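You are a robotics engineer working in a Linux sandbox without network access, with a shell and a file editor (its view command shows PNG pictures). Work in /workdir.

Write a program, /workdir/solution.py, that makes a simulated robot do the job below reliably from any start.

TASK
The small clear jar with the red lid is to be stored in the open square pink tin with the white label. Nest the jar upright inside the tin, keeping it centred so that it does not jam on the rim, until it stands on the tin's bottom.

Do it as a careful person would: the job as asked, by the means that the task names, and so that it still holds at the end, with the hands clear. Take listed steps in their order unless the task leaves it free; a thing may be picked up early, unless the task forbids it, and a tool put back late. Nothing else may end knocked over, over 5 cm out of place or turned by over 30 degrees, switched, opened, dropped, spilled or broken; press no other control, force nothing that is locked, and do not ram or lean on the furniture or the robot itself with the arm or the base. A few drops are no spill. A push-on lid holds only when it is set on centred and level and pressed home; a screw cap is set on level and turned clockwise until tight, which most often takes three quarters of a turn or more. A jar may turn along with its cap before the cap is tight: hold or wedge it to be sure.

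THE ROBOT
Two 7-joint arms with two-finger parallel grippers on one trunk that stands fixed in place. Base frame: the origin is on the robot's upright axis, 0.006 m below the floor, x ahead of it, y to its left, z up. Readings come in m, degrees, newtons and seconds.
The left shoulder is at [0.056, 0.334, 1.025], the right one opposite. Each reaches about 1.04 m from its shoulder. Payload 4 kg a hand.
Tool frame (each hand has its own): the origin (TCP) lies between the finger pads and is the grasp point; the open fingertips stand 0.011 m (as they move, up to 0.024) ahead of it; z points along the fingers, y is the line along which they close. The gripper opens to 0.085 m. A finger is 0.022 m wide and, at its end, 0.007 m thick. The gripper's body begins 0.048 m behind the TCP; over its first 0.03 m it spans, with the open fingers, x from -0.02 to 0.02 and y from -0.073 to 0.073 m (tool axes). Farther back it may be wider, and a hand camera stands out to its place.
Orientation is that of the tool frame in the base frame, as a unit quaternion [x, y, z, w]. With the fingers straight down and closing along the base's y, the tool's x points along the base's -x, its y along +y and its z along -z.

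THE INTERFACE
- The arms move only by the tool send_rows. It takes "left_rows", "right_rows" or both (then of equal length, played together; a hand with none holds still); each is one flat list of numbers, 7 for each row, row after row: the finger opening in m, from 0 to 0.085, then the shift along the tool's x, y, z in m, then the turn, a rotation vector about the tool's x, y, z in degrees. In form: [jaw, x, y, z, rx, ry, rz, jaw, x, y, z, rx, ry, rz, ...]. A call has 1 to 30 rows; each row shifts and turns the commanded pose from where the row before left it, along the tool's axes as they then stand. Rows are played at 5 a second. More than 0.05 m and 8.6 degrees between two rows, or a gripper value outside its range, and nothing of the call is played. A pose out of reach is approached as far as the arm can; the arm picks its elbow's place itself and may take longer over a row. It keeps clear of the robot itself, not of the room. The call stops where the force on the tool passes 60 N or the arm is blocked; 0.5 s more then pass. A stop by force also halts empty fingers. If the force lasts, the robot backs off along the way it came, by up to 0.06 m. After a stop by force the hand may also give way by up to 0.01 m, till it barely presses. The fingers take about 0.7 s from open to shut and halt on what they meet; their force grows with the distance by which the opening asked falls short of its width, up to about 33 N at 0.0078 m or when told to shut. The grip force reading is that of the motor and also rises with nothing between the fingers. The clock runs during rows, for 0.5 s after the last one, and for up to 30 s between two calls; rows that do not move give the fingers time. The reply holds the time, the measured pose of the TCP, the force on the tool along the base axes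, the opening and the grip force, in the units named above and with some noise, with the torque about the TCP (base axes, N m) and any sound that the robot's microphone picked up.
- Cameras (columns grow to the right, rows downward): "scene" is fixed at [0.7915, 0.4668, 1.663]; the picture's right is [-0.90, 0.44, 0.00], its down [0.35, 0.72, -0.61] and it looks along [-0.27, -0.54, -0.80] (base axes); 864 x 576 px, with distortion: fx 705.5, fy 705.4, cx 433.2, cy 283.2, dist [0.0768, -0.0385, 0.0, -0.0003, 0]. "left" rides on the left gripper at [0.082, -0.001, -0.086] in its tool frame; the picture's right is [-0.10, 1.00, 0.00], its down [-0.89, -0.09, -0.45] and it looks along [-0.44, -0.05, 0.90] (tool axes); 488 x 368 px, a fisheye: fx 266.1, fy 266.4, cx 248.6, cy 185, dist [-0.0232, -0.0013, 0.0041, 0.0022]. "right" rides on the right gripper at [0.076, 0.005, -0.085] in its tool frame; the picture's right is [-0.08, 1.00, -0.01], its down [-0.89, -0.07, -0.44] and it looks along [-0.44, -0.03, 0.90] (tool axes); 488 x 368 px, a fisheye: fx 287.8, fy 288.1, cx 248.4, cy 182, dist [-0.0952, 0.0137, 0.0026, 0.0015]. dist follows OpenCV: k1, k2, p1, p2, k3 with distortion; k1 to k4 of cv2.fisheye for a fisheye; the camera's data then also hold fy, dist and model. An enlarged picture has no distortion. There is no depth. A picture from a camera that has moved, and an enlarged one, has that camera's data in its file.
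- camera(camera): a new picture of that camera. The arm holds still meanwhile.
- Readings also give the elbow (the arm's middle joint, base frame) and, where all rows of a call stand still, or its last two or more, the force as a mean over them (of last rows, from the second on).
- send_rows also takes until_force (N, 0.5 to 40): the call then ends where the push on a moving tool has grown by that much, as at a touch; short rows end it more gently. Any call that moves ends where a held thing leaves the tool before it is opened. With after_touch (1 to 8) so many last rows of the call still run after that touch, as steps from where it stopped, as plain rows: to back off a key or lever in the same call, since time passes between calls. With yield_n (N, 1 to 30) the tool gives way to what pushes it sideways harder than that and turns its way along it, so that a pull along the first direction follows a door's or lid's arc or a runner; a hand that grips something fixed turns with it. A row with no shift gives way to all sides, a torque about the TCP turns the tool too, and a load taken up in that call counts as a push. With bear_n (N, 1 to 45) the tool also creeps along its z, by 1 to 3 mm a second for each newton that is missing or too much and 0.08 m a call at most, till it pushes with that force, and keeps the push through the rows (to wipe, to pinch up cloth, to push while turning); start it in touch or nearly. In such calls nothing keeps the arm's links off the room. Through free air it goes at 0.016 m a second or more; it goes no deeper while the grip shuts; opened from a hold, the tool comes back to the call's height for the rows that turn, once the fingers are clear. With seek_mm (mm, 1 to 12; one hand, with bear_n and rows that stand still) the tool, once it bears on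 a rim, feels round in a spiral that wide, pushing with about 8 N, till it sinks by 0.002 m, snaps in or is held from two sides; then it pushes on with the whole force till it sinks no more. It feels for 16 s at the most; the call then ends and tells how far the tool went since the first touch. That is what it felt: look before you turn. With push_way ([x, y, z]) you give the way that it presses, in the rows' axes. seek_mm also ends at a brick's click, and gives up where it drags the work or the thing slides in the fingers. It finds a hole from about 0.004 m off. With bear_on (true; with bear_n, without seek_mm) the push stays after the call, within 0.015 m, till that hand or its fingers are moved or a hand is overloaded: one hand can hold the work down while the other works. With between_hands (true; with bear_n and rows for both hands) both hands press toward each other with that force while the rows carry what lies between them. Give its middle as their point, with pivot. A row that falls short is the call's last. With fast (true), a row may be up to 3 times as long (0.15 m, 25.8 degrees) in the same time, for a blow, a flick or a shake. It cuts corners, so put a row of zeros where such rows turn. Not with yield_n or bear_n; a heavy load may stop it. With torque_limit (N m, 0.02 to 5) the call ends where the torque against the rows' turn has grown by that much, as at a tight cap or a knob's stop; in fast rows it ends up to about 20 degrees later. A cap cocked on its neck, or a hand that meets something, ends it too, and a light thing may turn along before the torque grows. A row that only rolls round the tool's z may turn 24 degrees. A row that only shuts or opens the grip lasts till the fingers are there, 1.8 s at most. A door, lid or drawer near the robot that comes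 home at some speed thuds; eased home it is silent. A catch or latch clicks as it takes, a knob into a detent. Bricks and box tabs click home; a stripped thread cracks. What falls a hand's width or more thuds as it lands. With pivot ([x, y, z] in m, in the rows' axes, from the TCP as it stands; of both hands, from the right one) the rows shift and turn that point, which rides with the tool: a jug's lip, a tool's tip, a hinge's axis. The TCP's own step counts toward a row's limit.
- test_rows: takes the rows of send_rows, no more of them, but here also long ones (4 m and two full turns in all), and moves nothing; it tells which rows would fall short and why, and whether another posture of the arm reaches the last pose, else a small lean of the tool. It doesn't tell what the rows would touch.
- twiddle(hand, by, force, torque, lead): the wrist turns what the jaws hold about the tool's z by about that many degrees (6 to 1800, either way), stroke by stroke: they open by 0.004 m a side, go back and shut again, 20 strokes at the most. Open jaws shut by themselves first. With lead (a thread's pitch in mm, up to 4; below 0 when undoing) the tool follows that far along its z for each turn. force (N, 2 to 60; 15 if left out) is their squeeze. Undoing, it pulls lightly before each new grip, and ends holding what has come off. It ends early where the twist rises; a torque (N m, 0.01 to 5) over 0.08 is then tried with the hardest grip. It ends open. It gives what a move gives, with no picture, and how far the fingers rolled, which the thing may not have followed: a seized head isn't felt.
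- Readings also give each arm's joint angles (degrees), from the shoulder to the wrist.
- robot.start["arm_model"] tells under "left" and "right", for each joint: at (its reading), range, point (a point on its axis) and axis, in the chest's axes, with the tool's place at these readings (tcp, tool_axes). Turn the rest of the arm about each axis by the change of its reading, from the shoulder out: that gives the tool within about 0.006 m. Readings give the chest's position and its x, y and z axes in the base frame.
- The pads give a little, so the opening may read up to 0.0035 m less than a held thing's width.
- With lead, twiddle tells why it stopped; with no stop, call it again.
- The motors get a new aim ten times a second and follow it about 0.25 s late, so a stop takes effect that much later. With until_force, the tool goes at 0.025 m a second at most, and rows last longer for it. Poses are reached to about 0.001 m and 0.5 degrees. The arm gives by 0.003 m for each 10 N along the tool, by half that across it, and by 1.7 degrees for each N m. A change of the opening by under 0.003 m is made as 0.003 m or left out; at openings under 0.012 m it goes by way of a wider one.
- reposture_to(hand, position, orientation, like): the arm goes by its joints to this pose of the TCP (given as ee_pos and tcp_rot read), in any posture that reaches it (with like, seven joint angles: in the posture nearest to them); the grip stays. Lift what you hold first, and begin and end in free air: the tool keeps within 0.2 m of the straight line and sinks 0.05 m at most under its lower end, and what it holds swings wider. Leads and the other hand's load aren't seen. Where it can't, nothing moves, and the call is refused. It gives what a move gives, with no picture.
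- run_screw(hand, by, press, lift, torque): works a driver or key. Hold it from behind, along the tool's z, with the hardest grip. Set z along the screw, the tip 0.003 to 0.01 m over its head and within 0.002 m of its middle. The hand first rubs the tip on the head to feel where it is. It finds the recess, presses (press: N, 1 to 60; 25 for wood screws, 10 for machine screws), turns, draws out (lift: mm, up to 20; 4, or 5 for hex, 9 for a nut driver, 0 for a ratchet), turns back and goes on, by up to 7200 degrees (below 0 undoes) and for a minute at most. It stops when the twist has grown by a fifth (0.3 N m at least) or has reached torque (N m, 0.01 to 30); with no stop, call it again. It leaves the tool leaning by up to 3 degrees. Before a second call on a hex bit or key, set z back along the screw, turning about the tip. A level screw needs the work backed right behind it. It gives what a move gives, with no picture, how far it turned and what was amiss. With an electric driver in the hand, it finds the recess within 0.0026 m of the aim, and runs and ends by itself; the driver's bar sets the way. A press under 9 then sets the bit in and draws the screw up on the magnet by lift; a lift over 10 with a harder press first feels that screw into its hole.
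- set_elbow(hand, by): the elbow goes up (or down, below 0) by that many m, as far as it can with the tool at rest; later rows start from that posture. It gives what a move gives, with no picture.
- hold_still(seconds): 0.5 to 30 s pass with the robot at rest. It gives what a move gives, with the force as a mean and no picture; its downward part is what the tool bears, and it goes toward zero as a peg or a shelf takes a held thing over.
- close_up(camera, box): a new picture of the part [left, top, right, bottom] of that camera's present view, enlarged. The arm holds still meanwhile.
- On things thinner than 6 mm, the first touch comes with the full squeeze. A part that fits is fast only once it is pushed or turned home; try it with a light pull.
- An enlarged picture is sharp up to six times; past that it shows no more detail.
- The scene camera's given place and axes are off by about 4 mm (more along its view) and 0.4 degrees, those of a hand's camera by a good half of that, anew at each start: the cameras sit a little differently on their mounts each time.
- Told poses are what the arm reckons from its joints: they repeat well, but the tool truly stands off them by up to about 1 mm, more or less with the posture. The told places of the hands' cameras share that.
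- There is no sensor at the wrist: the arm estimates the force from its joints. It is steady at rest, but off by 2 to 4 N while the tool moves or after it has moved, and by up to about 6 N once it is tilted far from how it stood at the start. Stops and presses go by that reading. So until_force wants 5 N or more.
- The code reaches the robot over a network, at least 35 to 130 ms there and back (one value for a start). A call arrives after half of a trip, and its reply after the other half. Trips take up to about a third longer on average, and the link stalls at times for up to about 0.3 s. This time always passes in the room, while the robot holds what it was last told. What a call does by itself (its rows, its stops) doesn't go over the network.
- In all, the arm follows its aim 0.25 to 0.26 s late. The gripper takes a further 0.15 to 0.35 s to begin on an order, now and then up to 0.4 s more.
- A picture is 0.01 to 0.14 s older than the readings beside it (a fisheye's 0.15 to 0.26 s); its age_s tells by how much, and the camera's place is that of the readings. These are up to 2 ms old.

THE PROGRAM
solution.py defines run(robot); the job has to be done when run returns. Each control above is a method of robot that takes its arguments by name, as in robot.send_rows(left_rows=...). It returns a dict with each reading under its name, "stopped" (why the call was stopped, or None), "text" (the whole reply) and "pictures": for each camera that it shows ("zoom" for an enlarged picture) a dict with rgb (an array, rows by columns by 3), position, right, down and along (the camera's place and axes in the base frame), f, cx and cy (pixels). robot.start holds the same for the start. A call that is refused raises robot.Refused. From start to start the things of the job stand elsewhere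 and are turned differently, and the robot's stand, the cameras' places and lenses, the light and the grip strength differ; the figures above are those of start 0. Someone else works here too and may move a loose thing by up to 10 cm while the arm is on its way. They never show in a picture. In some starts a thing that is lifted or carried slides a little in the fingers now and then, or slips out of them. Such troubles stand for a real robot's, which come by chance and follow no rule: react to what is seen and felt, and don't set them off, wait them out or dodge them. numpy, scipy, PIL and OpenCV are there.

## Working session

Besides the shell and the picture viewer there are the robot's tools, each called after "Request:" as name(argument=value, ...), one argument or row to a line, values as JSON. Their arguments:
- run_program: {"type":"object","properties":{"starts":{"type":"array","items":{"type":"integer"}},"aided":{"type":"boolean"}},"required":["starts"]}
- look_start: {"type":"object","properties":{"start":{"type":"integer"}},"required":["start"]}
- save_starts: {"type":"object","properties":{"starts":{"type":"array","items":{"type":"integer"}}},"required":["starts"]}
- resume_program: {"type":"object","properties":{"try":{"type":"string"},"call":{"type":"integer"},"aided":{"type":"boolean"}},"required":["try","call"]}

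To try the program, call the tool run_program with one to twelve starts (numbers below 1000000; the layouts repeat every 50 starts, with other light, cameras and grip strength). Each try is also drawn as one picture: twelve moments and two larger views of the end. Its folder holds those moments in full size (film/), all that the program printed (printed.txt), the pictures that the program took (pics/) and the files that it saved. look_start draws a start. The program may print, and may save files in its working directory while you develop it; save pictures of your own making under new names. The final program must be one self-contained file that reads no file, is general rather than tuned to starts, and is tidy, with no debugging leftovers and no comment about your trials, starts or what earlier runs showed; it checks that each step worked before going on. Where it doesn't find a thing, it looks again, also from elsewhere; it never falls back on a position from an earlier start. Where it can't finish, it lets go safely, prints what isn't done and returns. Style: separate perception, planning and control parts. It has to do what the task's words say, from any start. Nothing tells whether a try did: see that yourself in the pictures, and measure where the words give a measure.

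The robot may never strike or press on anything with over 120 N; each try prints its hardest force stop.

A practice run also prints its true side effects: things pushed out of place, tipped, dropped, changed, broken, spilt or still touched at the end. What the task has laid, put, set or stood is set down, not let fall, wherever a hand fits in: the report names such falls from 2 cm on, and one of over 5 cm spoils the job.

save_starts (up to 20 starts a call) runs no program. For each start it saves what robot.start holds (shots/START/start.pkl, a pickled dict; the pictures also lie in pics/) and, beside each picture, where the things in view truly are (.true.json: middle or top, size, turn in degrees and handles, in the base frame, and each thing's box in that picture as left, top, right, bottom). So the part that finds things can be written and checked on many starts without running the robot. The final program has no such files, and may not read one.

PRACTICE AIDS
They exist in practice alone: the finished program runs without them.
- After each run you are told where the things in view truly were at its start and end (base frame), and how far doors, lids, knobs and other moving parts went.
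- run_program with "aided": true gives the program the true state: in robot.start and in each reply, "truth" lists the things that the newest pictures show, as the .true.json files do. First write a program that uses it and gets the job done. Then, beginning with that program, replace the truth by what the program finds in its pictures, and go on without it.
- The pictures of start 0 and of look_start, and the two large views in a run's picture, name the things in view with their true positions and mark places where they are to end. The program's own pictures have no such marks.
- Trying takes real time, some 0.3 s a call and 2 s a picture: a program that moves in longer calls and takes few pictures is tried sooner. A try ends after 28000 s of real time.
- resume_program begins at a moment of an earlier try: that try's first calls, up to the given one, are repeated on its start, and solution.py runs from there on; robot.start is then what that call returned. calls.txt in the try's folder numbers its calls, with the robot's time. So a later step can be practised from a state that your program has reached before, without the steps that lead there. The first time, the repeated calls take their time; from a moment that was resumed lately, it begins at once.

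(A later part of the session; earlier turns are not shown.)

```bash
cd /workdir && cat src/e_job.py; cat dev/spy.py dev/tilt.py dev/build.sh dev/felt.sh dev/ed.py
```

```text
# ---------------------------------------------------------------------------
# The job
# ---------------------------------------------------------------------------

class Setback(Exception):
    """A step did not work. The job frees its hand, looks at things anew and tries again."""


class Job:
    def __init__(self, robot):
        self.robot = robot
        self.world = World()
        self.arm, self.idle = Arm(robot, "left"), Arm(robot, "right")
        self.lean = EASY_LEAN
        self.foot = None        # middle of the jar's base in tool axes, while it is held
        self.jar_axis = None    # from the lid to the base, in tool axes
        self.way_back = []      # poses that take the held jar from over the tin to beside it

    def run(self):
        patience = PATIENCE
        while True:
            try:
                self.attempt()
                print("Done: the jar stands upright on the tin's bottom.")
                return
            except (Setback, self.robot.Refused) as setback:
                print(f"Setback: {setback}.")
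                patience -= 1 if self.foot is not None else 3
                self.free_hand()
                if patience <= 0:
                    print(f"Not done: the jar does not stand in the tin, as {setback}.")
                    return

    def attempt(self):
        world = self.world
        self.survey()
        if not world.jar_is_over_tin():
            self.choose_arm()
            self.measure_tin()
        self.measure_jar()
        if not world.jar_is_sunk():
            self.grasp()
            if not world.jar_is_over_tin():
                self.carry()
            self.enter_tin()
            self.lower()
            self.release()
        self.seat()
        self.rise()

    # Moving about

    def posts(self, arm):
        """The tall things that this arm has to go round."""
        other = self.idle if arm is self.arm else self.arm
        return [*self.world.posts(), Post(other.tcp + 0.4 * UP, 0.07, 0.04)]

    def go(self, goal, arm=None):
        """Moves an empty hand above all the low things and round the tall ones."""
        arm = arm or self.arm
        low_things = Post(self.world.clutter_height() * UP, np.inf, 0.015)
        way = arm.planner.route(arm.pose, goal, [*self.posts(arm), low_things])
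        if way is None:
            raise Setback("the hand has no clear way")
        if not arm.follow(way, TRAVEL_SPEED):
            raise Setback("the hand was held up on its way")

    def rise(self):
        """Takes the hand straight up, clear of the things."""
        rise = self.world.clutter_height() + 0.09 - self.arm.pose[2]
        if rise > 0:
            self.arm.move(raised(self.arm.pose, rise), LIFT_SPEED)

    def untwist(self, arm):
        """A twisted arm would run into the end of a joint, so it is drawn in and straightened out."""
        if arm.is_twisted():
            self.go(arm.planner.drawn_in(arm.direction, arm.pose[3]), arm)
            with suppress(self.robot.Refused):
                arm.untwist()

    def vantage(self, target, distance, heading):
        return self.arm.planner.vantage(target, distance, heading, self.lean, self.posts(self.arm))

    def plan(self, step):
        """The poses of a planner's step, for where the things now stand."""
        cost, poses = step(self.world.jar, self.world.tin, self.lean, self.posts(self.arm))
        if cost >= IMPOSSIBLE:
            raise Setback("the hand cannot get at the things as they stand")
        return poses

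    # Finding and measuring

    def scene(self):
        return View(self.robot.camera(camera="scene")["pictures"]["scene"])

    def survey(self):
        """Finds the things roughly, from further places if need be."""
        for lookout in [None, *LOOKOUTS]:
            if lookout:
                target = np.array([*lookout, self.world.counter])
                self.ready_arms([target])
                self.go(self.vantage(target, 0.5, bearing(target - self.arm.planner.shoulder)))
            missing = self.world.survey([self.scene(), self.arm.look(), self.idle.look()])
            if not missing:
                return
        raise Setback(f"no upright {' and no '.join(missing)} is to be seen")

    def choose_arm(self):
        world = self.world
        plans = {arm: arm.planner.lean(world.jar, world.tin, world.posts()) for arm in (self.arm, self.idle)}
        if plans[self.idle][0] < plans[self.arm][0]:
            self.arm, self.idle = self.idle, self.arm
        self.lean = plans[self.arm][1]
        self.ready_arms([world.jar.top, world.tin.top])

    def ready_arms(self, targets):
        """Parks the idle arm away from the targets and gives the working one a plain posture."""
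        parking = self.idle.planner.parking(self.robot.start["pictures"]["scene"]["position"], targets)
        try:
            self.go(parking, self.idle)
        except Setback:
            self.untwist(self.idle)
            self.go(parking, self.idle)
        self.untwist(self.arm)

    def watch(self, name, vantage):
        """Measures a thing from vantage(), going after it if it was moved: (camera place, Thing)."""
        for _ in range(4):
            expected = self.world.things[name]
            self.go(vantage())
            view = self.arm.look()
            self.world.add_views([view])
            rough = self.world.spot(name, view) or self.world.spot(name, self.scene())
            if rough is None:
                break
            if level_distance(rough.top, expected.top) < 0.03:
                exact = self.fit(name, view, rough)
                if exact:
                    self.world.things[name] = exact
                    return view.position, exact
        self.world.forget(name)
        raise Setback(f"the {name} is not where it seemed to be")

    def fit(self, name, view, rough):
        """The thing placed exactly in an enlarged part of the hand's view; or None."""
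        box = view.box_around(rough.top, 0.06)
        return box and FITS[name](self.arm.look_closely(box), rough)

    def measure(self, name, vantage):
        """Two looks from different distances give a thing's place and its size."""
        for _ in range(3):
            thing = triangulate([self.watch(name, partial(vantage, distance)) for distance in (FAR, NEAR)])
            if thing:
                self.world.note_measured(name, thing)
                return
        self.world.forget(name)
        raise Setback(f"two looks at the {name} disagree")

    def measure_tin(self):
        def vantage(distance):
            poses = self.arm.planner.nesting(world.jar, world.tin, self.lean, self.posts(self.arm))[1]
            return self.vantage(world.tin.top, distance, poses[0, 3])

        world = self.world
        self.measure("tin", vantage)

    def measure_jar(self):
        """Ends with the hand over the lid, ready to take it, unless the jar is down in the tin."""
        def vantage(distance):
            if world.jar_is_sunk():
                return self.vantage(world.tin.top, distance, self.arm.pose[3])
            self.lean = self.arm.planner.lean(world.jar, world.tin, self.posts(self.arm))[1]
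            if distance == NEAR:
                return self.plan(self.arm.planner.grasp)[0]
            poses = self.arm.planner.grasp(world.jar, world.tin, self.lean, self.posts(self.arm))[1]
            return self.vantage(world.jar.top, distance, poses[0, 3])

        world = self.world
        self.measure("jar", vantage)

    def check_tin(self, view):
        """Makes sure that the view does not show the tin at another place."""
        tin = self.world.seen("tin", view)
        if tin and level_distance(tin.top, self.world.tin.top) > 0.035:
            self.world.things["tin"] = tin
            raise Setback("the tin has been moved")

    def lid_in_hand(self):
        """The lid's top in tool axes, if it is seen between the fingers."""
        expected = replace(self.world.jar, top=self.arm.to_base(pinch_point(self.lean)))
        lid = self.fit("jar", self.arm.look(), expected)
        if lid is None or np.linalg.norm(lid.top - expected.top) > 0.013:
            raise Setback("the lid is not where it belongs between the fingers")
        return self.arm.to_tool(lid.top)

    def find_foot(self):
        """The held jar may have slid in the fingers."""
        self.foot = self.lid_in_hand() + self.jar_axis

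    # Handling the jar

    def holds_lid(self):
        return abs(self.arm.opening - 2 * LID_RADIUS * self.world.jar.scale) < 0.005

    def check_grip(self):
        if not self.holds_lid():
            raise Setback("the jar is not in the fingers")

    def take_along(self, poses, speed):
        arrived = self.arm.follow(poses, speed)
        self.check_grip()
        if not arrived:
            raise Setback("the hand was held up with the jar")

    def grasp(self):
        arm, jar = self.arm, self.world.jar
        grasp = grasp_poses(jar, *arm.pose[3:])[1]
        if not (arm.move(raised(grasp, PINCH_DEPTH + 0.005), LIFT_SPEED) and arm.feel(grasp, FEEL_SPEED)):
            raise Setback("the fingers did not get round the lid")
        lid = arm.to_base(self.lid_in_hand())
        arm.move(arm.pose + [*lid - arm.to_base(pinch_point(self.lean)), 0, 0], FEEL_SPEED)
        arm.set_jaw(0.0)
        self.jar_axis = -jar.scale * JAR_HEIGHT * UP @ arm.axes
        self.foot = pinch_point(self.lean) + self.jar_axis
        self.way_back = []
        self.check_grip()

    def carry(self):
        """Takes the jar low over the counter to beside the tin, then up and over its mouth."""
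        arm, world = self.arm, self.world
        over = self.plan(arm.planner.nesting)[0]
        lifted = raised(arm.pose, max(world.counter + CARRY_HEIGHT - arm.to_base(self.foot)[2], 0.01))
        way = arm.planner.carry(lifted, over, world.tin, self.posts(arm), world.hazards())
        if way is None:
            raise Setback("the jar has no clear way to the tin")
        self.check_tin(self.scene())
        self.take_along([lifted], LIFT_SPEED)
        self.take_along(way, CARRY_SPEED)
        self.check_tin(self.scene())
        self.find_foot()
        over = pose_at(self.foot, world.tin.top + RIM_GAP * UP, *over[3:])
        beside = raised(arm.pose, over[2] - arm.pose[2])
        self.take_along([beside], CARRY_SPEED)
        self.way_back = [over, beside]
        self.take_along([over], CARRY_SPEED)
        self.check_tin(self.scene())

    def depth(self):
        """How far the held jar's base is below the tin's rim."""
        return self.world.tin.top[2] - self.arm.to_base(self.foot)[2]

    def enter_tin(self):
        """Gets the jar's base through the tin's neck, where it passes only upright and at certain turns.

        A jar that stops on top of the neck is twisted; one that wedges in it hangs askew and is rocked.
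        """
        arm = self.arm
        self.find_foot()
        sag = arm.to_base(self.foot) - arm.pose[:3] - tool_axes(arm.pose) @ self.foot
        mouth, heading, lean = self.world.tin.top - sag, *arm.pose[3:]
        headings, leans = list(heading + TWISTS), list(lean + ROCKS)
        while True:
            clear = mouth - max(-0.006, self.depth() - 0.004) * UP
            self.take_along([pose_at(self.foot, clear, *arm.pose[3:])], FEEL_SPEED)
            self.take_along([pose_at(self.foot, clear, heading, lean)], FEEL_SPEED)
            passed = arm.feel(raised(arm.pose, self.depth() - NECK_END), CREEP_SPEED)
            self.check_grip()
            if passed:
                return
            self.find_foot()
            if self.depth() > NECK_START + 0.0035 and leans:
                lean = leans.pop(0)
            elif headings:
                heading = headings.pop(0)
            else:
                raise Setback("the jar catches on the tin's rim")

    def lower(self):
        """Lowers the jar until the fingers meet the tin's corners."""
        def fingers_at(height):
            return raised(arm.pose, self.world.tin.top[2] + height - arm.to_base(fingertip(TIP_ON_LID))[2])

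        arm = self.arm
        went_down = any(arm.feel(fingers_at(0.004), FEEL_SPEED, force) or not self.holds_lid()
                        for force in (TOUCH_FORCE, TOUCH_FORCE, PUSH_FORCE))
        self.check_grip()
        if not went_down:
            raise Setback("the jar sticks on its way down")
        met_nothing = arm.feel(fingers_at(-0.018), CREEP_SPEED)
        self.check_grip()
        if met_nothing:
            raise Setback("the fingers did not meet the tin")

    def release(self):
        """Opens just enough to free the lid, so that the fingers do not wedge in the tin."""
        self.world.jar_left_at(self.arm.to_base(self.foot))
        self.foot = None
        self.arm.set_jaw(min(self.arm.opening + RELEASE_GAP, JAW_OPEN))
        self.arm.move(raised(self.arm.pose, 0.06), LIFT_SPEED)
        self.arm.set_jaw(JAW_OPEN)

    def seat(self):
        """Makes sure that the jar is down: by sight, or else by a push with the fingertips."""
        arm, world = self.arm, self.world
        self.watch("jar", lambda: self.vantage(world.tin.top, NEAR, arm.pose[3]))
        rim = self.fit("tin", world.views[-1], replace(world.tin, top=np.array([*world.jar.top[:2], world.tin.top[2]])))
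        if not (world.jar_is_sunk() and rim):
            raise Setback("the jar is not down in the tin")
        if world.jar.top[2] < world.nested_height() + 0.003:
            return
        tip = fingertip(TIP_WHEN_SHUT)
        over = pose_at(tip, world.jar.top + 0.015 * UP, *arm.pose[3:])
        arm.set_jaw(0.0)
        self.go(raised(over, 0.03))
        arm.move(over, LIFT_SPEED)
        arm.feel(raised(over, world.nested_height() - world.jar.top[2] - 0.023), CREEP_SPEED, PUSH_FORCE)
        reached = arm.to_base(tip)[2]
        if reached > world.nested_height() + 0.004:
            raise Setback("the jar sticks above the tin's bottom")

    def free_hand(self):
        """Sets a held jar down, away from the tin's mouth if it came from there, and lifts the open hand."""
        arm = self.arm
        if self.foot is not None:
            if self.holds_lid():
                arm.follow(self.way_back, LIFT_SPEED)
            if self.holds_lid():
                arm.feel(raised(arm.pose, self.world.counter - 0.008 - arm.to_base(self.foot)[2]), FEEL_SPEED)
            self.release()
        self.rise()
        arm.set_jaw(JAW_OPEN)


def run(robot):
    Job(robot).run()


# ---- development logging ----
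import pickle, time, traceback
np.set_printoptions(precision=1, suppress=True, linewidth=200)
import builtins
TRACE = open('trace.txt', 'w'); OUT = []
def print(*a, **k):
    builtins.print(*a, **k, file=TRACE, flush=True)
    line = ' '.join(map(str, a))
    if line.startswith(('Done', 'Not done')) or '**' in line: OUT.append(line.strip()[:70])
    if line.startswith('Setback'):
        j = JOB[0]; OUT.append(f"{NOW[0]:.0f}s {STEP[-1] if STEP else ''}:{line[9:45]}" + (f" h={1000*(j.arm.to_base(j.foot)[2]-j.world.counter):.0f} r={1000*level_distance(j.arm.to_base(j.foot), j.world.tin.top):.0f}" if j.foot is not None else '')); STEP.clear()
STEP = []; HELD = []
K = {}; LOG = []; NOW = [0.0]; LAST = {}
def top_of(n):
    t = K[{'jar': 'trim jar', 'tin': 'tea tin'}[n]]; return np.array([*t['centre'][:2], t['foot_top_z'][1]])
class Spy:
    def __init__(s, r):
        s.r = r; s.start = r.start; s.Refused = r.Refused; s.note(r.start); s.st = r.start
    def note(s, rep):
        NOW[0] = rep.get('t', NOW[0])
        for t in rep.get('truth') or []:
            o = K.get(t['name'])
            if o and 'centre' in t and t['name'] != 'enamel mug' and (t['name'] != 'trim jar' or not HELD) and np.linalg.norm(np.subtract(o['centre'], t['centre'])) > 0.004:
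                print(f"   ** t={NOW[0]} {t['name']} moved {1000*np.subtract(t['centre'], o['centre'])} since t={LAST[t['name']]}")
            K[t['name']] = t; LAST[t['name']] = NOW[0]
    def __getattr__(s, n):
        def call(**k):
            rep = getattr(s.r, n)(**k); s.note(rep)
            if rep.get('pictures'): LOG.append((n, k, rep, {a: b for a, b in s.st.items() if a not in ('pictures', 'truth')}, dict(K)))
            else: s.st = rep
            if JOB[0] and JOB[0].foot is not None: HELD.append(1)
            if n == 'send_rows':
                h = 'left' if 'left_rows' in k else 'right'
                extra = [l.split(';')[0].replace('the force on the tool changed by as much as was asked', 'force') for l in rep['text'].split('\n') if not l.startswith(('t:', 'left_', 'right_', 'chest', 'left joints', 'right joints'))]
                if extra: print(f"   t={NOW[0]} F={rep[h+'_contact_force']} o={rep[h+'_opening']}", ' | '.join(extra)[:200])
            return rep
        return call
def traced(name, after=None):
    old = getattr(Job, name)
    def new(self, *a, **k):
        STEP.append(name); r = old(self, *a, **k); STEP.pop()
        try: print(f"t={NOW[0]} {name}", after(self, r, *a) if after and (K or name in ('choose_arm',)) else '')
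        except Exception as e: print(name, 'trace failed', repr(e))
        return r
    setattr(Job, name, new)
def err(n, t): return f"{n} err {1000*(t.top-top_of(n))} s={t.scale:.4f}" + (f" yaw {wrap(t.yaw/DEG-K['tea tin']['yaw'],90):.1f}" if n == 'tin' else f" tilt {K['trim jar']['tilt']}")
traced('survey', lambda j, r: err('jar', j.world.jar) + ' ' + err('tin', j.world.tin) + f" flask {j.world.flask is not None and 100*j.world.flask[:2]} {K.get('flask cup', {}).get('centre')}")
traced('choose_arm', lambda j, r: f"{j.arm.hand} lean {j.lean/DEG:.0f} park {j.idle.pose[3]/DEG:.0f}")
traced('fit', lambda j, r, n, *a: err(n, r) if r else 'FAILED')
traced('measure', lambda j, r, n, *a: err(n, j.world.things[n]) + f" cam {j.arm.camera_score:.2f} {1000*j.arm.camera_shift}")
traced('lid_in_hand', lambda j, r: f"off {1000*Rotation.from_rotvec([0,-j.lean,0]).inv().apply(r-pinch_point(j.lean))} lean {j.lean/DEG:.0f} o={j.arm.opening} g={j.arm.reading[j.arm.hand+'_grasp_force']} q={j.arm.reading[j.arm.hand+'_joint angles']}")
traced('untwist', lambda j, r, a: f'{a.hand} {a.joints/DEG} {a.pose[3]/DEG:.0f}')
traced('grasp'); traced('carry'); traced('release')
traced('enter_tin', lambda j, r: f"depth {1000*j.depth():.1f} offdiag {wrap(j.arm.pose[3]/DEG-K['tea tin']['yaw']-45,90):.0f}")
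def fall(j, r):
    j.arm.look()
    return f"depth {1000*j.depth():.1f} FALL {1000*(K['trim jar']['foot_top_z'][0]-K['tea tin']['foot_top_z'][0]-0.004):.0f}"
traced('lower', fall)
traced('seat', lambda j, r: f"over nested {1000*(j.world.jar.top[2]-j.world.nested_height()):.1f}")
_feel = Arm.feel
def feel(self, *a, **k):
    r = _feel(self, *a, **k)
    if JOB[0].foot is not None and not r:
        d = JOB[0].depth(); self.robot.camera(camera=self.hand); J, T = K['trim jar'], K['tea tin']
        R = Rotation.from_rotvec(-self.pose[3]*UP); w = JOB[0].world
        print(f"      felt at depth {1000*d:.1f} true {1000*(T['centre'][2]+.0565-J['centre'][2]+.0475):.0f} off {R.apply(1000*np.subtract(J['centre'], T['centre']))[:2]} jar-hand {R.apply(1000*(J['centre']-self.to_base(JOB[0].foot)))[:2]} tin-est {R.apply(1000*(T['centre']-w.tin.top))[:2]} tilt {J['tilt']} {T.get('tilt')} relyaw {(J['yaw']-T['yaw'])%18:.0f} tinyaw {T['yaw']} head {self.pose[3]/DEG:.1f} lean {self.pose[4]/DEG:.1f}")
    return r
Arm.feel = feel
JOB = [None]
_aim = Arm._aim_at_reading
def aim(self, h):
    if hasattr(self, 'pose') and not self.reading.get('stopped'): print(f"      re-aim, tracking error {1000*(self.tcp-self.pose[:3])} q={self.joints/DEG}")
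    _aim(self, h)
Arm._aim_at_reading = aim
_carry = Planner.carry
def carry(self, start, over, tin, posts, hz):
    way = _carry(self, start, over, tin, posts, hz); w = JOB[0].world
    c = (w.jar.top+w.tin.top)/2; st = np.arange(-.36, .36, .003); plane = np.stack(np.broadcast_arrays(c[0]-st[:, None], c[1]-st, w.counter), axis=-1)
    im = w.views[0].sample(w.views[0].rgb, plane)[..., ::-1]*0.7; im[..., 2] += 50*hz(plane); im = im.clip(0, 255).astype(np.uint8).copy()
    px = lambda p: (int((c[1]-p[1]+.36)/.003), int((c[0]-p[0]+.36)/.003))
    if way is not None: cv2.polylines(im, [np.array([px(p) for p in (start, *way, over)])], False, (0, 255, 255), 1); cv2.circle(im, px(way[-1]), 11, (0, 255, 255))
    cv2.imwrite(f'map{int(NOW[0]):04d}.png', im); return way
Planner.carry = carry
def run(robot):
    t0 = time.process_time()
    try:
        JOB[0] = Job(Spy(robot)); JOB[0].run()
    finally:
        pickle.dump(LOG, open('log.pkl', 'wb')); builtins.print(' | '.join(OUT))


_grasp = Job.grasp
def grasp(self):
    """test: hold the jar askew without knowing it"""
    _grasp(self)
    if not hasattr(self, 'once'):
        self.once = t = [4, -4, 3, 5.5, -2.5, 2][int(abs(self.robot.start['left_ee_pos'][1])*1e4) % 6]; OUT.append(f'tilt {t}')
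        self.lean += t*DEG
        self.jar_axis = -JAR_HEIGHT*UP @ tool_axes(self.arm.pose + [0, 0, 0, 0, t*DEG])
Job.grasp = grasp
#!/bin/sh
cd /workdir
cat src/a_head.py src/b_perception.py src/c_planning.py src/d_control.py src/e_job.py "$@" > solution.py
python3 -c "import ast;ast.parse(open('solution.py').read())" && wc -l solution.py
for d in /workdir/runs/$1_*; do echo "== $d"; grep "felt at\|Setback\|enter_tin" $d/trace.txt | sed 's/^ *felt at depth//; s/\. / /g; s/\.\]/]/g; s/  */ /g; s/off \[.*tin-est/tin/'; done
def sub(p,a,b):
    s=open(p).read(); assert s.count(a)==1,(p,a,s.count(a)); open(p,'w').write(s.replace(a,b))
def between(p,a,b,new):
    s=open(p).read(); i=s.index(a); j=s.index(b,i+1) if b else len(s); open(p,'w').write(s[:i]+new+s[j:])
H,P,L,C,J=[f'/workdir/src/{f}.py' for f in 'a_head b_perception c_planning d_control e_job'.split()]
```

```bash
cd /workdir && cat src/b_perception.py
```

```text
# ---------------------------------------------------------------------------
# Perception
# ---------------------------------------------------------------------------

class View:
    """A picture with its camera model."""

    def __init__(self, picture, shift=0.0):
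        self.position = np.asarray(picture["position"], float) + shift
        self.axes = np.array([picture["right"], picture["down"], picture["along"]], float)
        self.focal = np.array([picture["f"], picture.get("fy", picture["f"])], float)
        self.centre = np.array([picture["cx"], picture["cy"]], float)
        self.fisheye = picture.get("model") == "fisheye"
        self.dist = np.asarray(picture.get("dist", np.zeros(5)), float)
        self.rgb = self._balanced(np.asarray(picture["rgb"], np.float32))
        self.grey = self.rgb.mean(axis=2)
        self.size = np.array(self.grey.shape[::-1])

    @staticmethod
    def _balanced(rgb):
        """Takes the colour cast out, judged by the brighter pixels with little colour."""
        pixels = rgb[::4, ::4].reshape(-1, 3) + 1.0
        pale = pixels[pixels.min(axis=1) > 0.6 * pixels.max(axis=1)]
        if len(pale) < 50:
            return rgb
        light = pale.mean(axis=1, keepdims=True)
        cast = np.median((pale / light)[light[:, 0] >= np.median(light)], axis=0)
        return rgb / cast.astype(np.float32)

    def project(self, points):
        x, y, z = np.moveaxis((points - self.position) @ self.axes.T, -1, 0)
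        k = self.dist
        if self.fisheye:
            r = np.maximum(np.hypot(x, y), 1e-9)
            angle = np.arctan2(r, z)
            a2 = np.minimum(angle, 1.3) ** 2
            gain = angle * (1 + a2 * (k[0] + a2 * (k[1] + a2 * (k[2] + a2 * k[3])))) / r
            u, v = x * gain, y * gain
        else:
            x, y = x / np.maximum(z, 1e-3), y / np.maximum(z, 1e-3)
            r2 = np.minimum(x * x + y * y, 1.2)
            gain = 1 + r2 * (k[0] + r2 * (k[1] + r2 * k[4]))
            u = x * gain + 2 * k[2] * x * y + k[3] * (r2 + 2 * x * x)
            v = y * gain + 2 * k[3] * x * y + k[2] * (r2 + 2 * y * y)
        return np.stack([u, v], axis=-1) * self.focal + self.centre

    def ray(self, pixel):
        bent = ((np.asarray(pixel, float) - self.centre) / self.focal).reshape(1, 1, 2)
        undistort = cv2.fisheye.undistortPoints if self.fisheye else cv2.undistortPoints
        x, y = undistort(bent, np.eye(3), self.dist).ravel()
        return unit(np.array([x, y, 1.0]) @ self.axes)

    def at_height(self, direction, height):
        """Where the line of sight in this direction is at that height."""
        return self.position + direction * (height - self.position[2]) / direction[2]

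    def sample(self, image, points):
        """The image's values at a 2-d array of points in space; zero outside the picture."""
        pixels = np.clip(self.project(points), -10, self.size + 10).astype(np.float32)
        return cv2.remap(np.asarray(image, np.float32), pixels, None, cv2.INTER_LINEAR)

    def box_around(self, point, radius):
        """The part of the picture that holds a ball, or None if its middle is out of view."""
        middle = self.project(point)
        if np.any(middle < 8) or np.any(middle > self.size - 8):
            return None
        along = unit(point - self.position)
        across = unit(np.cross(along, self.axes[:2]))
        pixels = self.project(point + radius * np.vstack([across, -across]))
        low, high = np.maximum(pixels.min(axis=0), 0), np.minimum(pixels.max(axis=0), self.size)
        return [int(value) for value in (*low, *high)]

    def colour_mask(self, hue, spread, saturation):
        """Pixels within spread degrees of a hue, and at least this saturated."""
        h, s, v = cv2.split(cv2.cvtColor(cv2.GaussianBlur(self.rgb, (0, 0), 0.8), cv2.COLOR_RGB2HSV))
        return ((np.abs(wrap(h - hue, 360)) < spread) & (s > saturation) & (s * v > 14)).astype(np.uint8)

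    def red(self):
        return self.colour_mask(6, 18, 0.3)

    def pink(self):
        return self.colour_mask(342, 28, 0.17)

    def blue(self):
        return self.colour_mask(220, 25, 0.5)


def in_work_area(point):
    return np.abs(point[:2] - WORK_CENTRE).max() < WORK_SPAN


def level_grid(middle, span, cell):
    """Points of a level square, with x along the columns and y along the rows."""
    steps = np.arange(-span, span, cell)
    return middle + np.stack(np.broadcast_arrays(steps, steps[:, None], 0.0), axis=-1)


def lid_outline(top, camera, scale=1.0):
    """The upright lid's silhouette as offsets from its top, and their outward directions."""
    outward = level(np.linspace(0, 2 * np.pi, 120, endpoint=False))
    side_shows = outward @ (camera - top) > scale * LID_RADIUS
    depth = np.where(side_shows, LID_DEPTH, 0.001)
    return scale * (LID_RADIUS * outward - depth[:, None] * UP), outward


def rim_outline(yaw, scale=1.0):
    """The tin's rounded square mouth as offsets from its middle, and their outward directions."""
    spokes = level(np.linspace(0, 2 * np.pi, 120, endpoint=False))
    points = spokes / (spokes ** 6).sum(axis=1, keepdims=True) ** (1 / 6)
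    turn = Rotation.from_rotvec(yaw * UP)
    return turn.apply(scale * TIN_HALF_WIDTH * points), turn.apply(unit(points ** 5))


def edge_field(image):
    """Each pixel's edge as a vector at twice its angle, so that either side may be the lighter."""
    gy, gx = np.gradient(cv2.GaussianBlur(image, (0, 0), 0.7))
    power = gx * gx + gy * gy + 0.04 ** 2
    return cv2.GaussianBlur(np.dstack([gx * gx - gy * gy, 2 * gx * gy]) / power[..., None], (0, 0), 0.8)


def find_lids(view, heights):
    """Red patches shaped like the upright lid at one of these heights: (score, Thing), best first."""
    mask = cv2.morphologyEx(view.red(), cv2.MORPH_OPEN, np.ones((3, 3), np.uint8))
    count, labels, stats, middles = cv2.connectedComponentsWithStats(mask)
    found = []
    for label in range(1, count):
        direction = view.ray(middles[label])
        if stats[label, cv2.CC_STAT_AREA] < 80 or direction[2] > -0.2:
            continue
        patch, fits = labels == label, []
        for height in heights:
            top = view.at_height(direction, height - LID_DEPTH / 2) + LID_DEPTH / 2 * UP
            if not in_work_area(top) or height > view.position[2] - 0.05:
                continue
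            outline = view.project(top + lid_outline(top, view.position)[0])
            shape = cv2.fillPoly(np.zeros_like(mask), [np.round(outline).astype(np.int32)], 1) > 0
            fits.append(((shape & patch).sum() / (shape | patch).sum(), Thing(top)))
        found += best_first(fits)[:1]
    return best_first([fit for fit in found if fit[0] > 0.55])


def find_tins(view, around, span):
    """Bare metal, rounded square mouths over a pink body: (score, Thing), best first."""
    cell, half = 0.0015, 36
    plane = level_grid(around, span, cell)
    edges = cv2.split(edge_field(view.sample(np.log(view.grey + 20), plane)))
    yaws = np.arange(0, 90, 6) * DEG
    scores = []
    for yaw in yaws:
        points, outward = rim_outline(yaw)
        columns, rows = np.round(points[:, :2] / cell + half).astype(int).T
        doubled = 2 * bearing(outward.T)
        score = 0
        for edge, weights in zip(edges, (np.cos(doubled), np.sin(doubled))):
            kernel = np.zeros((2 * half + 1, 2 * half + 1), np.float32)
            np.add.at(kernel, (rows, columns), weights / len(weights))
            score = score + cv2.filter2D(edge, -1, kernel, borderType=cv2.BORDER_CONSTANT)
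        scores.append(score)
    best, turn = np.max(scores, axis=0), np.argmax(scores, axis=0)
    peaks = (best == cv2.dilate(best, np.ones((25, 25), np.uint8))) & (best > 0.3)
    masks = view.pink(), view.colour_mask(0, 181, 0.35), view.colour_mask(0, 181, 0.55)
    found = []
    for row, column in zip(*np.nonzero(peaks)):
        tin = Thing(plane[row, column], yaws[turn[row, column]])
        found.append((float(best[row, column]) - colour_doubt(view, tin, *masks), tin))
    return best_first(found)


def colour_doubt(view, tin, pink, coloured, vivid):
    """A coloured mouth rules a tin out. Walls that are not pale pink count against it, though it may be the label."""
    points, outward = rim_outline(tin.yaw)
    mouth = tin.top + np.linspace(0.2, 0.85, 6)[:, None, None] * points
    if view.sample(coloured | pink, mouth).mean() > 0.6:
        return 1.0
    facing = outward @ unit(view.position - tin.top) > 0.4
    if facing.sum() < 20:
        return 0.0
    walls = tin.top + points[facing] - np.linspace(0.022, 0.105, 16)[:, None, None] * UP
    return 0.15 * (view.sample(pink, walls).mean() < 0.04 or view.sample(vivid, walls).mean() > 0.3)


def find_flask(views, counter):
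    """Foot of the tall blue flask, voted for by all the views; None if there is none."""
    feet = level_grid((*WORK_CENTRE, counter), WORK_SPAN, 0.008)
    heights = np.linspace(0.03, 0.17, 6)
    votes = 0
    for view in views:
        blue = view.blue()
        away = unit((feet - view.position) * [1, 1, 0] + 1e-9)
        side = np.cross(away, UP)
        inside = [feet + h * UP + s * FLASK_RADIUS * side for h in heights for s in (-0.7, 0, 0.7)]
        beside = [feet + h * UP + s * FLASK_RADIUS * side for h in heights for s in (-1.4, 1.4)]
        beyond = [feet - 1.3 * FLASK_RADIUS * away, feet + FLASK_HEIGHT * UP]
        shares = [np.mean([view.sample(blue, p) for p in group], axis=0) for group in (inside, beside, beyond)]
        votes = votes + np.maximum(shares[0] - shares[1] - shares[2], 0)
    best = np.unravel_index(cv2.GaussianBlur(votes, (0, 0), 1.2).argmax(), votes.shape)
    return feet[best] if votes[best] > 0.6 else None


def map_hazards(views, middle):
    """A function of points: 0 over open, bare counter, more toward its edges and the things on it."""
    span, cell = 0.45, 0.005
    plane = level_grid(middle, span, cell)
    central = np.linalg.norm(plane - middle, axis=-1) < 0.2
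    bare, seen = np.zeros((2, *central.shape))
    for view in views:
        rgb = view.sample(view.rgb, plane)
        light = rgb.mean(axis=2)
        shown = light > 1
        if shown[central].mean() > 0.3:
            relative = light / np.percentile(light[shown & central], 70)
            bare += np.interp(relative, (0.42, 0.6), (0, 1)) * (np.ptp(rgb, axis=2) < 0.25 * light)
            seen += shown
    cluttered = np.interp(bare / np.maximum(seen, 1), (0.35, 0.7), (1, 0))
    # What is too wide to be a thing on the counter lies beyond its edge.
    beyond = cv2.morphologyEx(cv2.GaussianBlur(cluttered, (0, 0), 3), cv2.MORPH_OPEN,
                              cv2.getStructuringElement(cv2.MORPH_ELLIPSE, (27, 27)))
    hazard = cv2.GaussianBlur(cluttered, (0, 0), 0.028 / cell) + 5 * cv2.GaussianBlur(beyond, (0, 0), 0.07 / cell)

    def hazard_at(points):
        cells = np.clip(np.round((points - plane[0, 0]) / cell).astype(int), 0, len(plane) - 1)
        return hazard[cells[..., 1], cells[..., 0]]

    return hazard_at


def best_first(scored):
    return sorted(scored, key=lambda entry: -entry[0])


def fit_outline(view, signal, outline, guess, reach, pattern=((0.0, 1.0),)):
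    """Moves a model outline onto the edges where the signal falls going outward.

    outline(parameters) gives points in space and their outward directions. The pattern
    lists all the edges that run along the outline, as (distance outward, weight).
    Returns the parameters and, for each point, the strength of the edge that it lies on, or zero.
    """
    points, outward = outline(guess)
    signal = cv2.GaussianBlur(signal, (0, 0), 1.0)
    steps = np.arange(-reach, reach, 0.0001)
    match = 0
    for offset, weight in pattern:
        profiles = view.sample(signal, points[:, None] + (steps + offset)[..., None] * outward[:, None])
        fall = cv2.blur(profiles[:, :-8] - profiles[:, 8:], (1, 3))
        match = match + np.sqrt(np.maximum(weight * fall, 0))
    strength = match.max(axis=1)
    clear = strength > max(2.0, 0.45 * np.median(strength))
    if clear.mean() < 0.25:
        return guess, 0 * strength
    edges = view.project(points + steps[match.argmax(axis=1) + 4, None] * outward)
    per_mm = view.project(points + 0.001 * outward) - view.project(points)
    gauge = per_mm / (per_mm ** 2).sum(axis=1, keepdims=True)

    def misfit_mm(trial):
        return clear * ((view.project(outline(trial)[0]) - edges) * gauge).sum(axis=1)

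    fit = least_squares(misfit_mm, guess, loss="cauchy", f_scale=150 * reach, x_scale="jac")
    return fit.x, strength * clear * (np.abs(fit.fun) < 0.6)


def fit_lid(view, lid):
    """The lid placed exactly in a close view, its distance judged by its size; or None."""
    redness = view.rgb[..., 0] - view.rgb[..., 1]
    top = lid.top
    for reach in (0.008, 0.004, 0.002, 0.0015):
        points, outward = lid_outline(top, view.position, lid.scale)
        top, support = fit_outline(view, redness, lambda p: (p + points, outward), top, reach)
    return replace(lid, top=top) if np.mean(support > 0) > 0.6 else None


def rim_pattern(camera, points, outward):
    """The mouth is darker than its rim, and a dark bead shows below the rim on the walls that face the camera."""
    sight = camera - points
    facing = (sight * outward).sum(axis=1, keepdims=True) / sight[:, 2:]
    bead = BEAD_DEPTH * facing
    return [(0.0, 1.0), (bead, -0.5 * (facing > 0.05)), (bead + BEAD_WIDTH, 0.7 * (facing > -0.02))]


def fit_rim(view, tin):
    """The tin's mouth placed exactly in a close view, its distance judged by its size; or None."""
    def outline(parameters):
        points, outward = rim_outline(parameters[3], tin.scale)
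        return parameters[:3] + points, outward

    darkness = -60 * np.log(view.grey + 20)
    fits = []
    for further in (0.0, -0.012, 0.012):
        fit = np.array([*tin.top + further * unit(tin.top - view.position), tin.yaw])
        for reach in (0.005, 0.003, 0.002, 0.0015):
            fit, support = fit_outline(view, darkness, outline, fit, reach, rim_pattern(view.position, *outline(fit)))
        if np.mean(support > 0) > 0.6:
            fits.append((support.mean(), replace(tin, top=fit[:3], yaw=fit[3])))
    return best_first(fits)[0][1] if fits else None


def fit_camera_shift(view, tcp, rotation):
    """How far the hand's camera sits from its told place (tool axes), judged by the open pads."""
    corners = tcp + np.stack([PAD_EDGES, PAD_EDGES * (1, -1, 1)]) @ rotation.T
    lines = np.diff(corners, axis=1)
    shares = np.linspace(0.15, 0.85, 8)[:, None, None, None]
    points, further = ((corners[:, :-1] + (shares + more) * lines).reshape(-1, 3) for more in (0, 0.01))
    doubled = 2 * bearing((view.project(further) - view.project(points)).T) + np.pi
    edges = edge_field(np.log(view.grey + 20))
    grid = np.stack(np.meshgrid(*[np.linspace(-1, 1, 25)] * 3), axis=-1).reshape(-1, 3)
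    shift, score = np.zeros(3), 0.0
    for reach in (0.012, 0.0015):
        shifts = shift + reach * grid
        seen_at = points - (shifts @ rotation.T)[:, None]
        scores = (view.sample(edges, seen_at) * level(doubled)[:, :2]).sum(axis=2).mean(axis=1)
        shift, score = shifts[scores.argmax()], scores.max()
    return score, shift


def triangulate(sightings):
    """Joins (camera place, Thing) sightings into one Thing of true size; None if they disagree."""
    def misfit(parameters):
        top, scale = parameters[:3], parameters[3]
        terms = [[(scale - 1) / 0.025]]
        for camera, thing in sightings:
            sight = (thing.top - camera) * scale / thing.scale
            terms.append((camera + sight - top) / (0.005 * np.linalg.norm(sight)))
        return np.concatenate(terms)

    last = sightings[-1][1]
    fit = least_squares(misfit, [*last.top, last.scale])
    return replace(last, top=fit.x[:3], scale=fit.x[3]) if np.abs(fit.fun).max() < 3 else None


FITS = {"jar": fit_lid, "tin": fit_rim}
HEIGHTS = {"jar": JAR_HEIGHT, "tin": TIN_HEIGHT}


class World:
    """What is known of the things on the counter."""

    def __init__(self):
        self.things = {"tin": None, "jar": None}
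        self.doubted = {"tin": [], "jar": []}
        self.counter = COUNTER_HEIGHT
        self.flask = None
        self.views = []

    @property
    def jar(self):
        return self.things["jar"]

    @property
    def tin(self):
        return self.things["tin"]

    def survey(self, views):
        """Takes the things' rough places from these views, and names those still unknown."""
        self.views = []
        self.add_views(views)
        return [name for name in self.things if not (any(self.spot(name, view) for view in views) or self.things[name])]

    def add_views(self, views):
        self.views += views
        flask = find_flask(self.views, self.counter)
        if flask is not None:
            self.flask = flask

    def spot(self, name, view):
        """Notes and returns where the view roughly shows a thing; None if it does not show it."""
        thing = self.seen(name, view)
        if thing:
            self.things[name] = thing
        return thing

    def seen(self, name, view):
        """The likeliest such thing in the view: near its last place if it has one."""
        last = self.things[name]
        found = self._tins(view) if name == "tin" else self._lids(view)
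        if last:
            found = [(score, replace(thing, scale=last.scale)) for score, thing in found
                     if level_distance(thing.top, last.top) < 0.15]
        else:
            found = [(score - 0.1 * sum(level_distance(thing.top, place) < 0.04 for place in self.doubted[name]), thing)
                     for score, thing in found]
        return next((thing for score, thing in best_first(found) if score > LEAST_SCORE[name]), None)

    def _tins(self, view):
        if self.tin:
            return find_tins(view, self.tin.top, 0.2)
        return find_tins(view, (*WORK_CENTRE, self.counter + TIN_HEIGHT), WORK_SPAN)

    def _lids(self, view):
        standing = self.counter + JAR_HEIGHT
        found = find_lids(view, standing + np.array([0, 0.03]))
        if self.tin:
            found += [(score, lid) for score, lid in find_lids(view, standing + np.arange(0, TIN_HEIGHT, 0.01))
                      if level_distance(lid.top, self.tin.top) < 0.03]
        return found

    def forget(self, name):
        self.doubted[name].append(self.things[name].top)
        self.things[name] = None

    def note_measured(self, name, thing):
        """A measured thing also tells the counter's height, unless it is the jar and stands on something else."""
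        self.things[name] = thing
        foot = thing.top[2] - thing.scale * HEIGHTS[name]
        if name == "tin" or (abs(foot - self.counter) < 0.008 and not self.jar_is_over_tin()):
            self.counter = foot

    def jar_left_at(self, place):
        """Expects the jar to stand below the place where it leaves the hand."""
        top = np.array([*place[:2], self.counter + self.jar.scale * JAR_HEIGHT])
        self.things["jar"] = replace(self.jar, top=top)

    def jar_is_over_tin(self):
        return level_distance(self.jar.top, self.tin.top) < 0.03

    def jar_is_sunk(self):
        """Inside the tin, too deep to be taken by the lid."""
        return self.jar_is_over_tin() and self.jar.top[2] < self.tin.top[2] + PINCH_DEPTH + 0.02

    def nested_height(self):
        return self.counter + TIN_FLOOR + self.jar.scale * JAR_HEIGHT

    def clutter_height(self):
        """A height that only the flask rises above."""
        return max([self.counter + TIN_HEIGHT, *(thing.top[2] for thing in self.things.values() if thing)])

    def posts(self):
        return [] if self.flask is None else [Post(self.flask + FLASK_HEIGHT * UP, FLASK_RADIUS, 0.05)]

    def hazards(self):
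        return map_hazards(self.views, np.array([*(self.jar.top + self.tin.top)[:2] / 2, self.counter]))
```

```bash
cd /workdir && ls runs | tail -40; sh dev/felt.sh 021
```

```text
018_start70
018_start71
018_start72
018_start73
018_start74
018_start76
018_start77
018_start78
019_start10
019_start15
019_start17
019_start19
019_start21
019_start22
019_start23
019_start26
019_start27
019_start28
019_start70
019_start77
020_start19
020_start21
020_start25
020_start26
020_start28
020_start53
020_start55
020_start56
020_start68
020_start69
020_start71
020_start78
021_start1
021_start10
021_start11
021_start12
021_start17
021_start2
021_start23
021_start7
== /workdir/runs/021_start1
 12.4 true 15 tin [-4.1 0.5] tilt 4 0 relyaw 9 tinyaw -30.0 head 16.3 lean 25.8
 8.4 true 11 tin [-1.5 -1.3] tilt 7 0 relyaw 9 tinyaw -30.0 head 16.2 lean 23.0
 8.0 true 10 tin [ 0.3 -1.9] tilt 6 0 relyaw 8 tinyaw -26.0 head 19.4 lean 23.2
 5.8 true 8 tin [-0.2 -0.6] tilt 7 0 relyaw 3 tinyaw -27.0 head 12.7 lean 22.9
 5.3 true 8 tin [-0.2 -0.7] tilt 7 0 relyaw 17 tinyaw -27.0 head 9.0 lean 22.8
 6.0 true 8 tin [-0.3 -0.6] tilt 7 0 relyaw 13 tinyaw -27.0 head 22.9 lean 23.2
 5.6 true 8 tin [-0.4 -0.6] tilt 7 0 relyaw 15 tinyaw -27.0 head 25.3 lean 23.0
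 5.9 true 8 tin [-0.7 -1.5] tilt 7 0 relyaw 12 tinyaw -27.0 head 21.8 lean 23.0
 8.4 true 11 tin [-1.5 -1.3] tilt 7 0 relyaw 9 tinyaw -28.0 head 17.9 lean 23.2
 8.2 true 10 tin [-0.5 -1.6] tilt 7 0 relyaw 9 tinyaw -32.0 head 14.0 lean 22.8
 8.0 true 10 tin [-2.4 -1.2] tilt 7 0 relyaw 9 tinyaw -35.0 head 11.0 lean 23.0
Setback: the jar catches on the tin's rim.
 -2.5 true 0 tin [105.2 41.2] tilt 4 0 relyaw 9 tinyaw -30.0 head 15.9 lean 25.8
Setback: the tin is not where it seemed to be.
Setback: no upright tin is to be seen.
Setback: no upright tin is to be seen.
Setback: no upright tin is to be seen.
Setback: no upright tin is to be seen.
Setback: no upright tin is to be seen.
Setback: no upright tin is to be seen.
== /workdir/runs/021_start10
 2.3 true 2 tin [ 0.7 -1.1] tilt 6 0 relyaw 8 tinyaw 142.0 head 7.9 lean 33.0
 7.1 true 8 tin [ 4.8 -0.9] tilt 5 1 relyaw 12 tinyaw 141.0 head 11.4 lean 31.6
 7.6 true 8 tin [ 8.8 -0.6] tilt 6 0 relyaw 5 tinyaw 141.0 head 4.2 lean 33.0
 8.0 true 7 tin [ 7.8 -1 ] tilt 6 0 relyaw 3 tinyaw 139.0 head 0.7 lean 32.5
 7.3 true 7 tin [ 6.4 -2.7] tilt 6 0 relyaw 17 tinyaw 139.0 head 14.9 lean 32.6
 7.1 true 7 tin [ 6.6 -1.9] tilt 5 0 relyaw 1 tinyaw 139.0 head 16.9 lean 32.2
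 7.1 true 7 tin [ 6.9 -0.6] tilt 6 0 relyaw 17 tinyaw 138.0 head 13.5 lean 32.6
 7.6 true 7 tin [ 6.8 -1.1] tilt 5 0 relyaw 13 tinyaw 138.0 head 9.6 lean 32.4
 11.7 true 11 tin [ 7.8 -0.7] tilt 5 0 relyaw 9 tinyaw 139.0 head 5.8 lean 32.5
 20.9 true 21 tin [ 7.7 -1.8] tilt 2 0 relyaw 9 tinyaw 139.0 head 6.0 lean 29.6
t=105.7 enter_tin depth 28.0 offdiag 3
 80.1 true 81 tin [10.7 -2 ] tilt 0 0 relyaw 9 tinyaw 138.0 head 5.7 lean 26.7
== /workdir/runs/021_start11
 5.8 true 7 tin [ 2.3 -0.4] tilt 2 1 relyaw 15 tinyaw -60.0 head -16.0 lean 37.9
 5.6 true 7 tin [3.1 0.6] tilt 2 1 relyaw 0 tinyaw -60.0 head -12.0 lean 38.2
t=66.9 enter_tin depth 28.1 offdiag -6
 80.0 true 80 tin [1.7 1.6] tilt 1 0 relyaw 9 tinyaw -58.0 head -19.4 lean 38.0
== /workdir/runs/021_start12
 5.8 true 8 tin [ 2.6 -0.3] tilt 3 2 relyaw 17 tinyaw 100.0 head -35.4 lean 46.2
 5.8 true 6 tin [ 4.8 -0.2] tilt 3 1 relyaw 4 tinyaw 99.0 head -32.2 lean 45.6
 6.4 true 7 tin [ 5.4 -0.4] tilt 3 1 relyaw 15 tinyaw 99.0 head -39.1 lean 46.3
 12.0 true 11 tin [3.3 0.7] tilt 2 0 relyaw 10 tinyaw 100.0 head -42.6 lean 45.5
t=89.5 enter_tin depth 27.8 offdiag -9
 87.0 true 87 tin [ 8.9 -0.9] tilt 0 0 relyaw 9 tinyaw 101.0 head -42.5 lean 43.5
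== /workdir/runs/021_start17
 6.0 true 7 tin [-3.1 1 ] tilt 3 0 relyaw 9 tinyaw -177.0 head 46.8 lean 39.3
 6.6 true 7 tin [-3 1.2] tilt 3 0 relyaw 12 tinyaw -177.0 head 50.0 lean 39.6
 6.1 true 7 tin [-3.1 0.8] tilt 3 0 relyaw 5 tinyaw -177.0 head 43.2 lean 39.4
 6.2 true 6 tin [-3.2 0.7] tilt 3 0 relyaw 2 tinyaw -177.0 head 40.0 lean 39.7
 6.3 true 7 tin [-4.3 1.6] tilt 4 0 relyaw 16 tinyaw -177.0 head 53.8 lean 39.9
 6.7 true 7 tin [-5.1 1.2] tilt 4 0 relyaw 0 tinyaw -177.0 head 55.6 lean 39.3
 6.7 true 7 tin [-5.2 0.9] tilt 4 0 relyaw 14 tinyaw -177.0 head 52.1 lean 39.5
 8.3 true 8 tin [-5.9 1.3] tilt 4 0 relyaw 11 tinyaw -177.0 head 48.8 lean 39.6
 7.9 true 8 tin [-5.9 1 ] tilt 4 0 relyaw 7 tinyaw -177.0 head 45.3 lean 39.7
 7.2 true 7 tin [-6 0.6] tilt 5 0 relyaw 4 tinyaw -178.0 head 41.4 lean 39.1
Setback: the jar catches on the tin's rim.
 111.4 true 112 tin [-5.9 1.1] tilt 4 0 relyaw 10 tinyaw -178.0 head 46.5 lean 39.7
 4.8 true 6 tin [1 1] tilt 0 0 relyaw 15 tinyaw -178.0 head -43.2 lean 33.3
 4.5 true 5 tin [ 1 -0.5] tilt 0 0 relyaw 1 tinyaw -178.0 head -39.5 lean 32.9
t=192.2 enter_tin depth 28.3 offdiag -6
 80.8 true 82 tin [ 1.8 -3.8] tilt 0 0 relyaw 9 tinyaw -176.0 head -46.8 lean 32.9
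== /workdir/runs/021_start2
Setback: the lid is not where it belongs between the fingers.
 6.2 true 7 tin [1.4 0.3] tilt 3 1 relyaw 13 tinyaw 44.0 head -0.9 lean 26.9
 6.3 true 6 tin [2.5 1.2] tilt 3 0 relyaw 16 tinyaw 44.0 head 2.8 lean 27.1
 18.7 true 19 tin [3.3 1.5] tilt 2 0 relyaw 9 tinyaw 44.0 head -4.4 lean 27.0
t=103.0 enter_tin depth 29.4 offdiag -3
 81.7 true 81 tin [3.4 0.5] tilt 0 0 relyaw 9 tinyaw 44.0 head -4.4 lean 24.5
== /workdir/runs/021_start23
Setback: the jar is not in the fingers.
Setback: the jar is not in the fingers.
 2.9 true 6 tin [ 0.5 -0.4] tilt 1 0 relyaw 1 tinyaw -75.0 head -30.3 lean 23.9
 4.9 true 6 tin [ 0.5 -0.4] tilt 1 0 relyaw 5 tinyaw -75.0 head -26.2 lean 24.0
 4.7 true 6 tin [1.4 0.2] tilt 1 0 relyaw 16 tinyaw -75.0 head -33.6 lean 24.1
 5.6 true 6 tin [1.4 0.3] tilt 1 0 relyaw 12 tinyaw -75.0 head -37.2 lean 24.1
t=158.8 enter_tin depth 27.8 offdiag 8
 81.8 true 82 tin [1 0.8] tilt 0 0 relyaw 9 tinyaw -76.0 head -23.1 lean 24.2
== /workdir/runs/021_start7
 2.0 true 2 tin [0.1 0.6] tilt 4 0 relyaw 1 tinyaw 171.0 head -53.3 lean 46.1
 1.4 true 1 tin [0.1 0.6] tilt 5 0 relyaw 4 tinyaw 171.0 head -50.4 lean 46.4
 1.6 true 1 tin [0 0.6] tilt 4 0 relyaw 15 tinyaw 171.0 head -57.1 lean 45.8
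 1.5 true 1 tin [-0 0.6] tilt 4 0 relyaw 11 tinyaw 171.0 head -60.9 lean 45.9
 1.9 true 3 tin [0.1 0.6] tilt 4 0 relyaw 8 tinyaw 171.0 head -47.0 lean 45.7
 1.7 true 1 tin [0.1 0.6] tilt 5 0 relyaw 9 tinyaw 171.0 head -44.5 lean 46.4
 1.3 true 1 tin [0.1 0.6] tilt 4 0 relyaw 6 tinyaw 171.0 head -48.5 lean 45.5
 1.5 true 2 tin [0.1 0.6] tilt 5 0 relyaw 3 tinyaw 171.0 head -51.6 lean 46.3
 2.1 true 1 tin [0 0.6] tilt 5 0 relyaw 16 tinyaw 171.0 head -55.8 lean 45.9
 1.6 true 2 tin [-0 0.6] tilt 5 0 relyaw 13 tinyaw 171.0 head -58.9 lean 46.1
Setback: the jar catches on the tin's rim.
 111.2 true 111 tin [0 0.6] tilt 4 0 relyaw 0 tinyaw 171.0 head -54.0 lean 45.7
Setback: the hand was held up on its way.
Setback: the fingers did not get round the lid.
t=231.4 enter_tin depth 28.2 offdiag 0
 82.4 true 82 tin [-0.9 0.4] tilt 1 0 relyaw 9 tinyaw 169.0 head 35.5 lean 41.8
```

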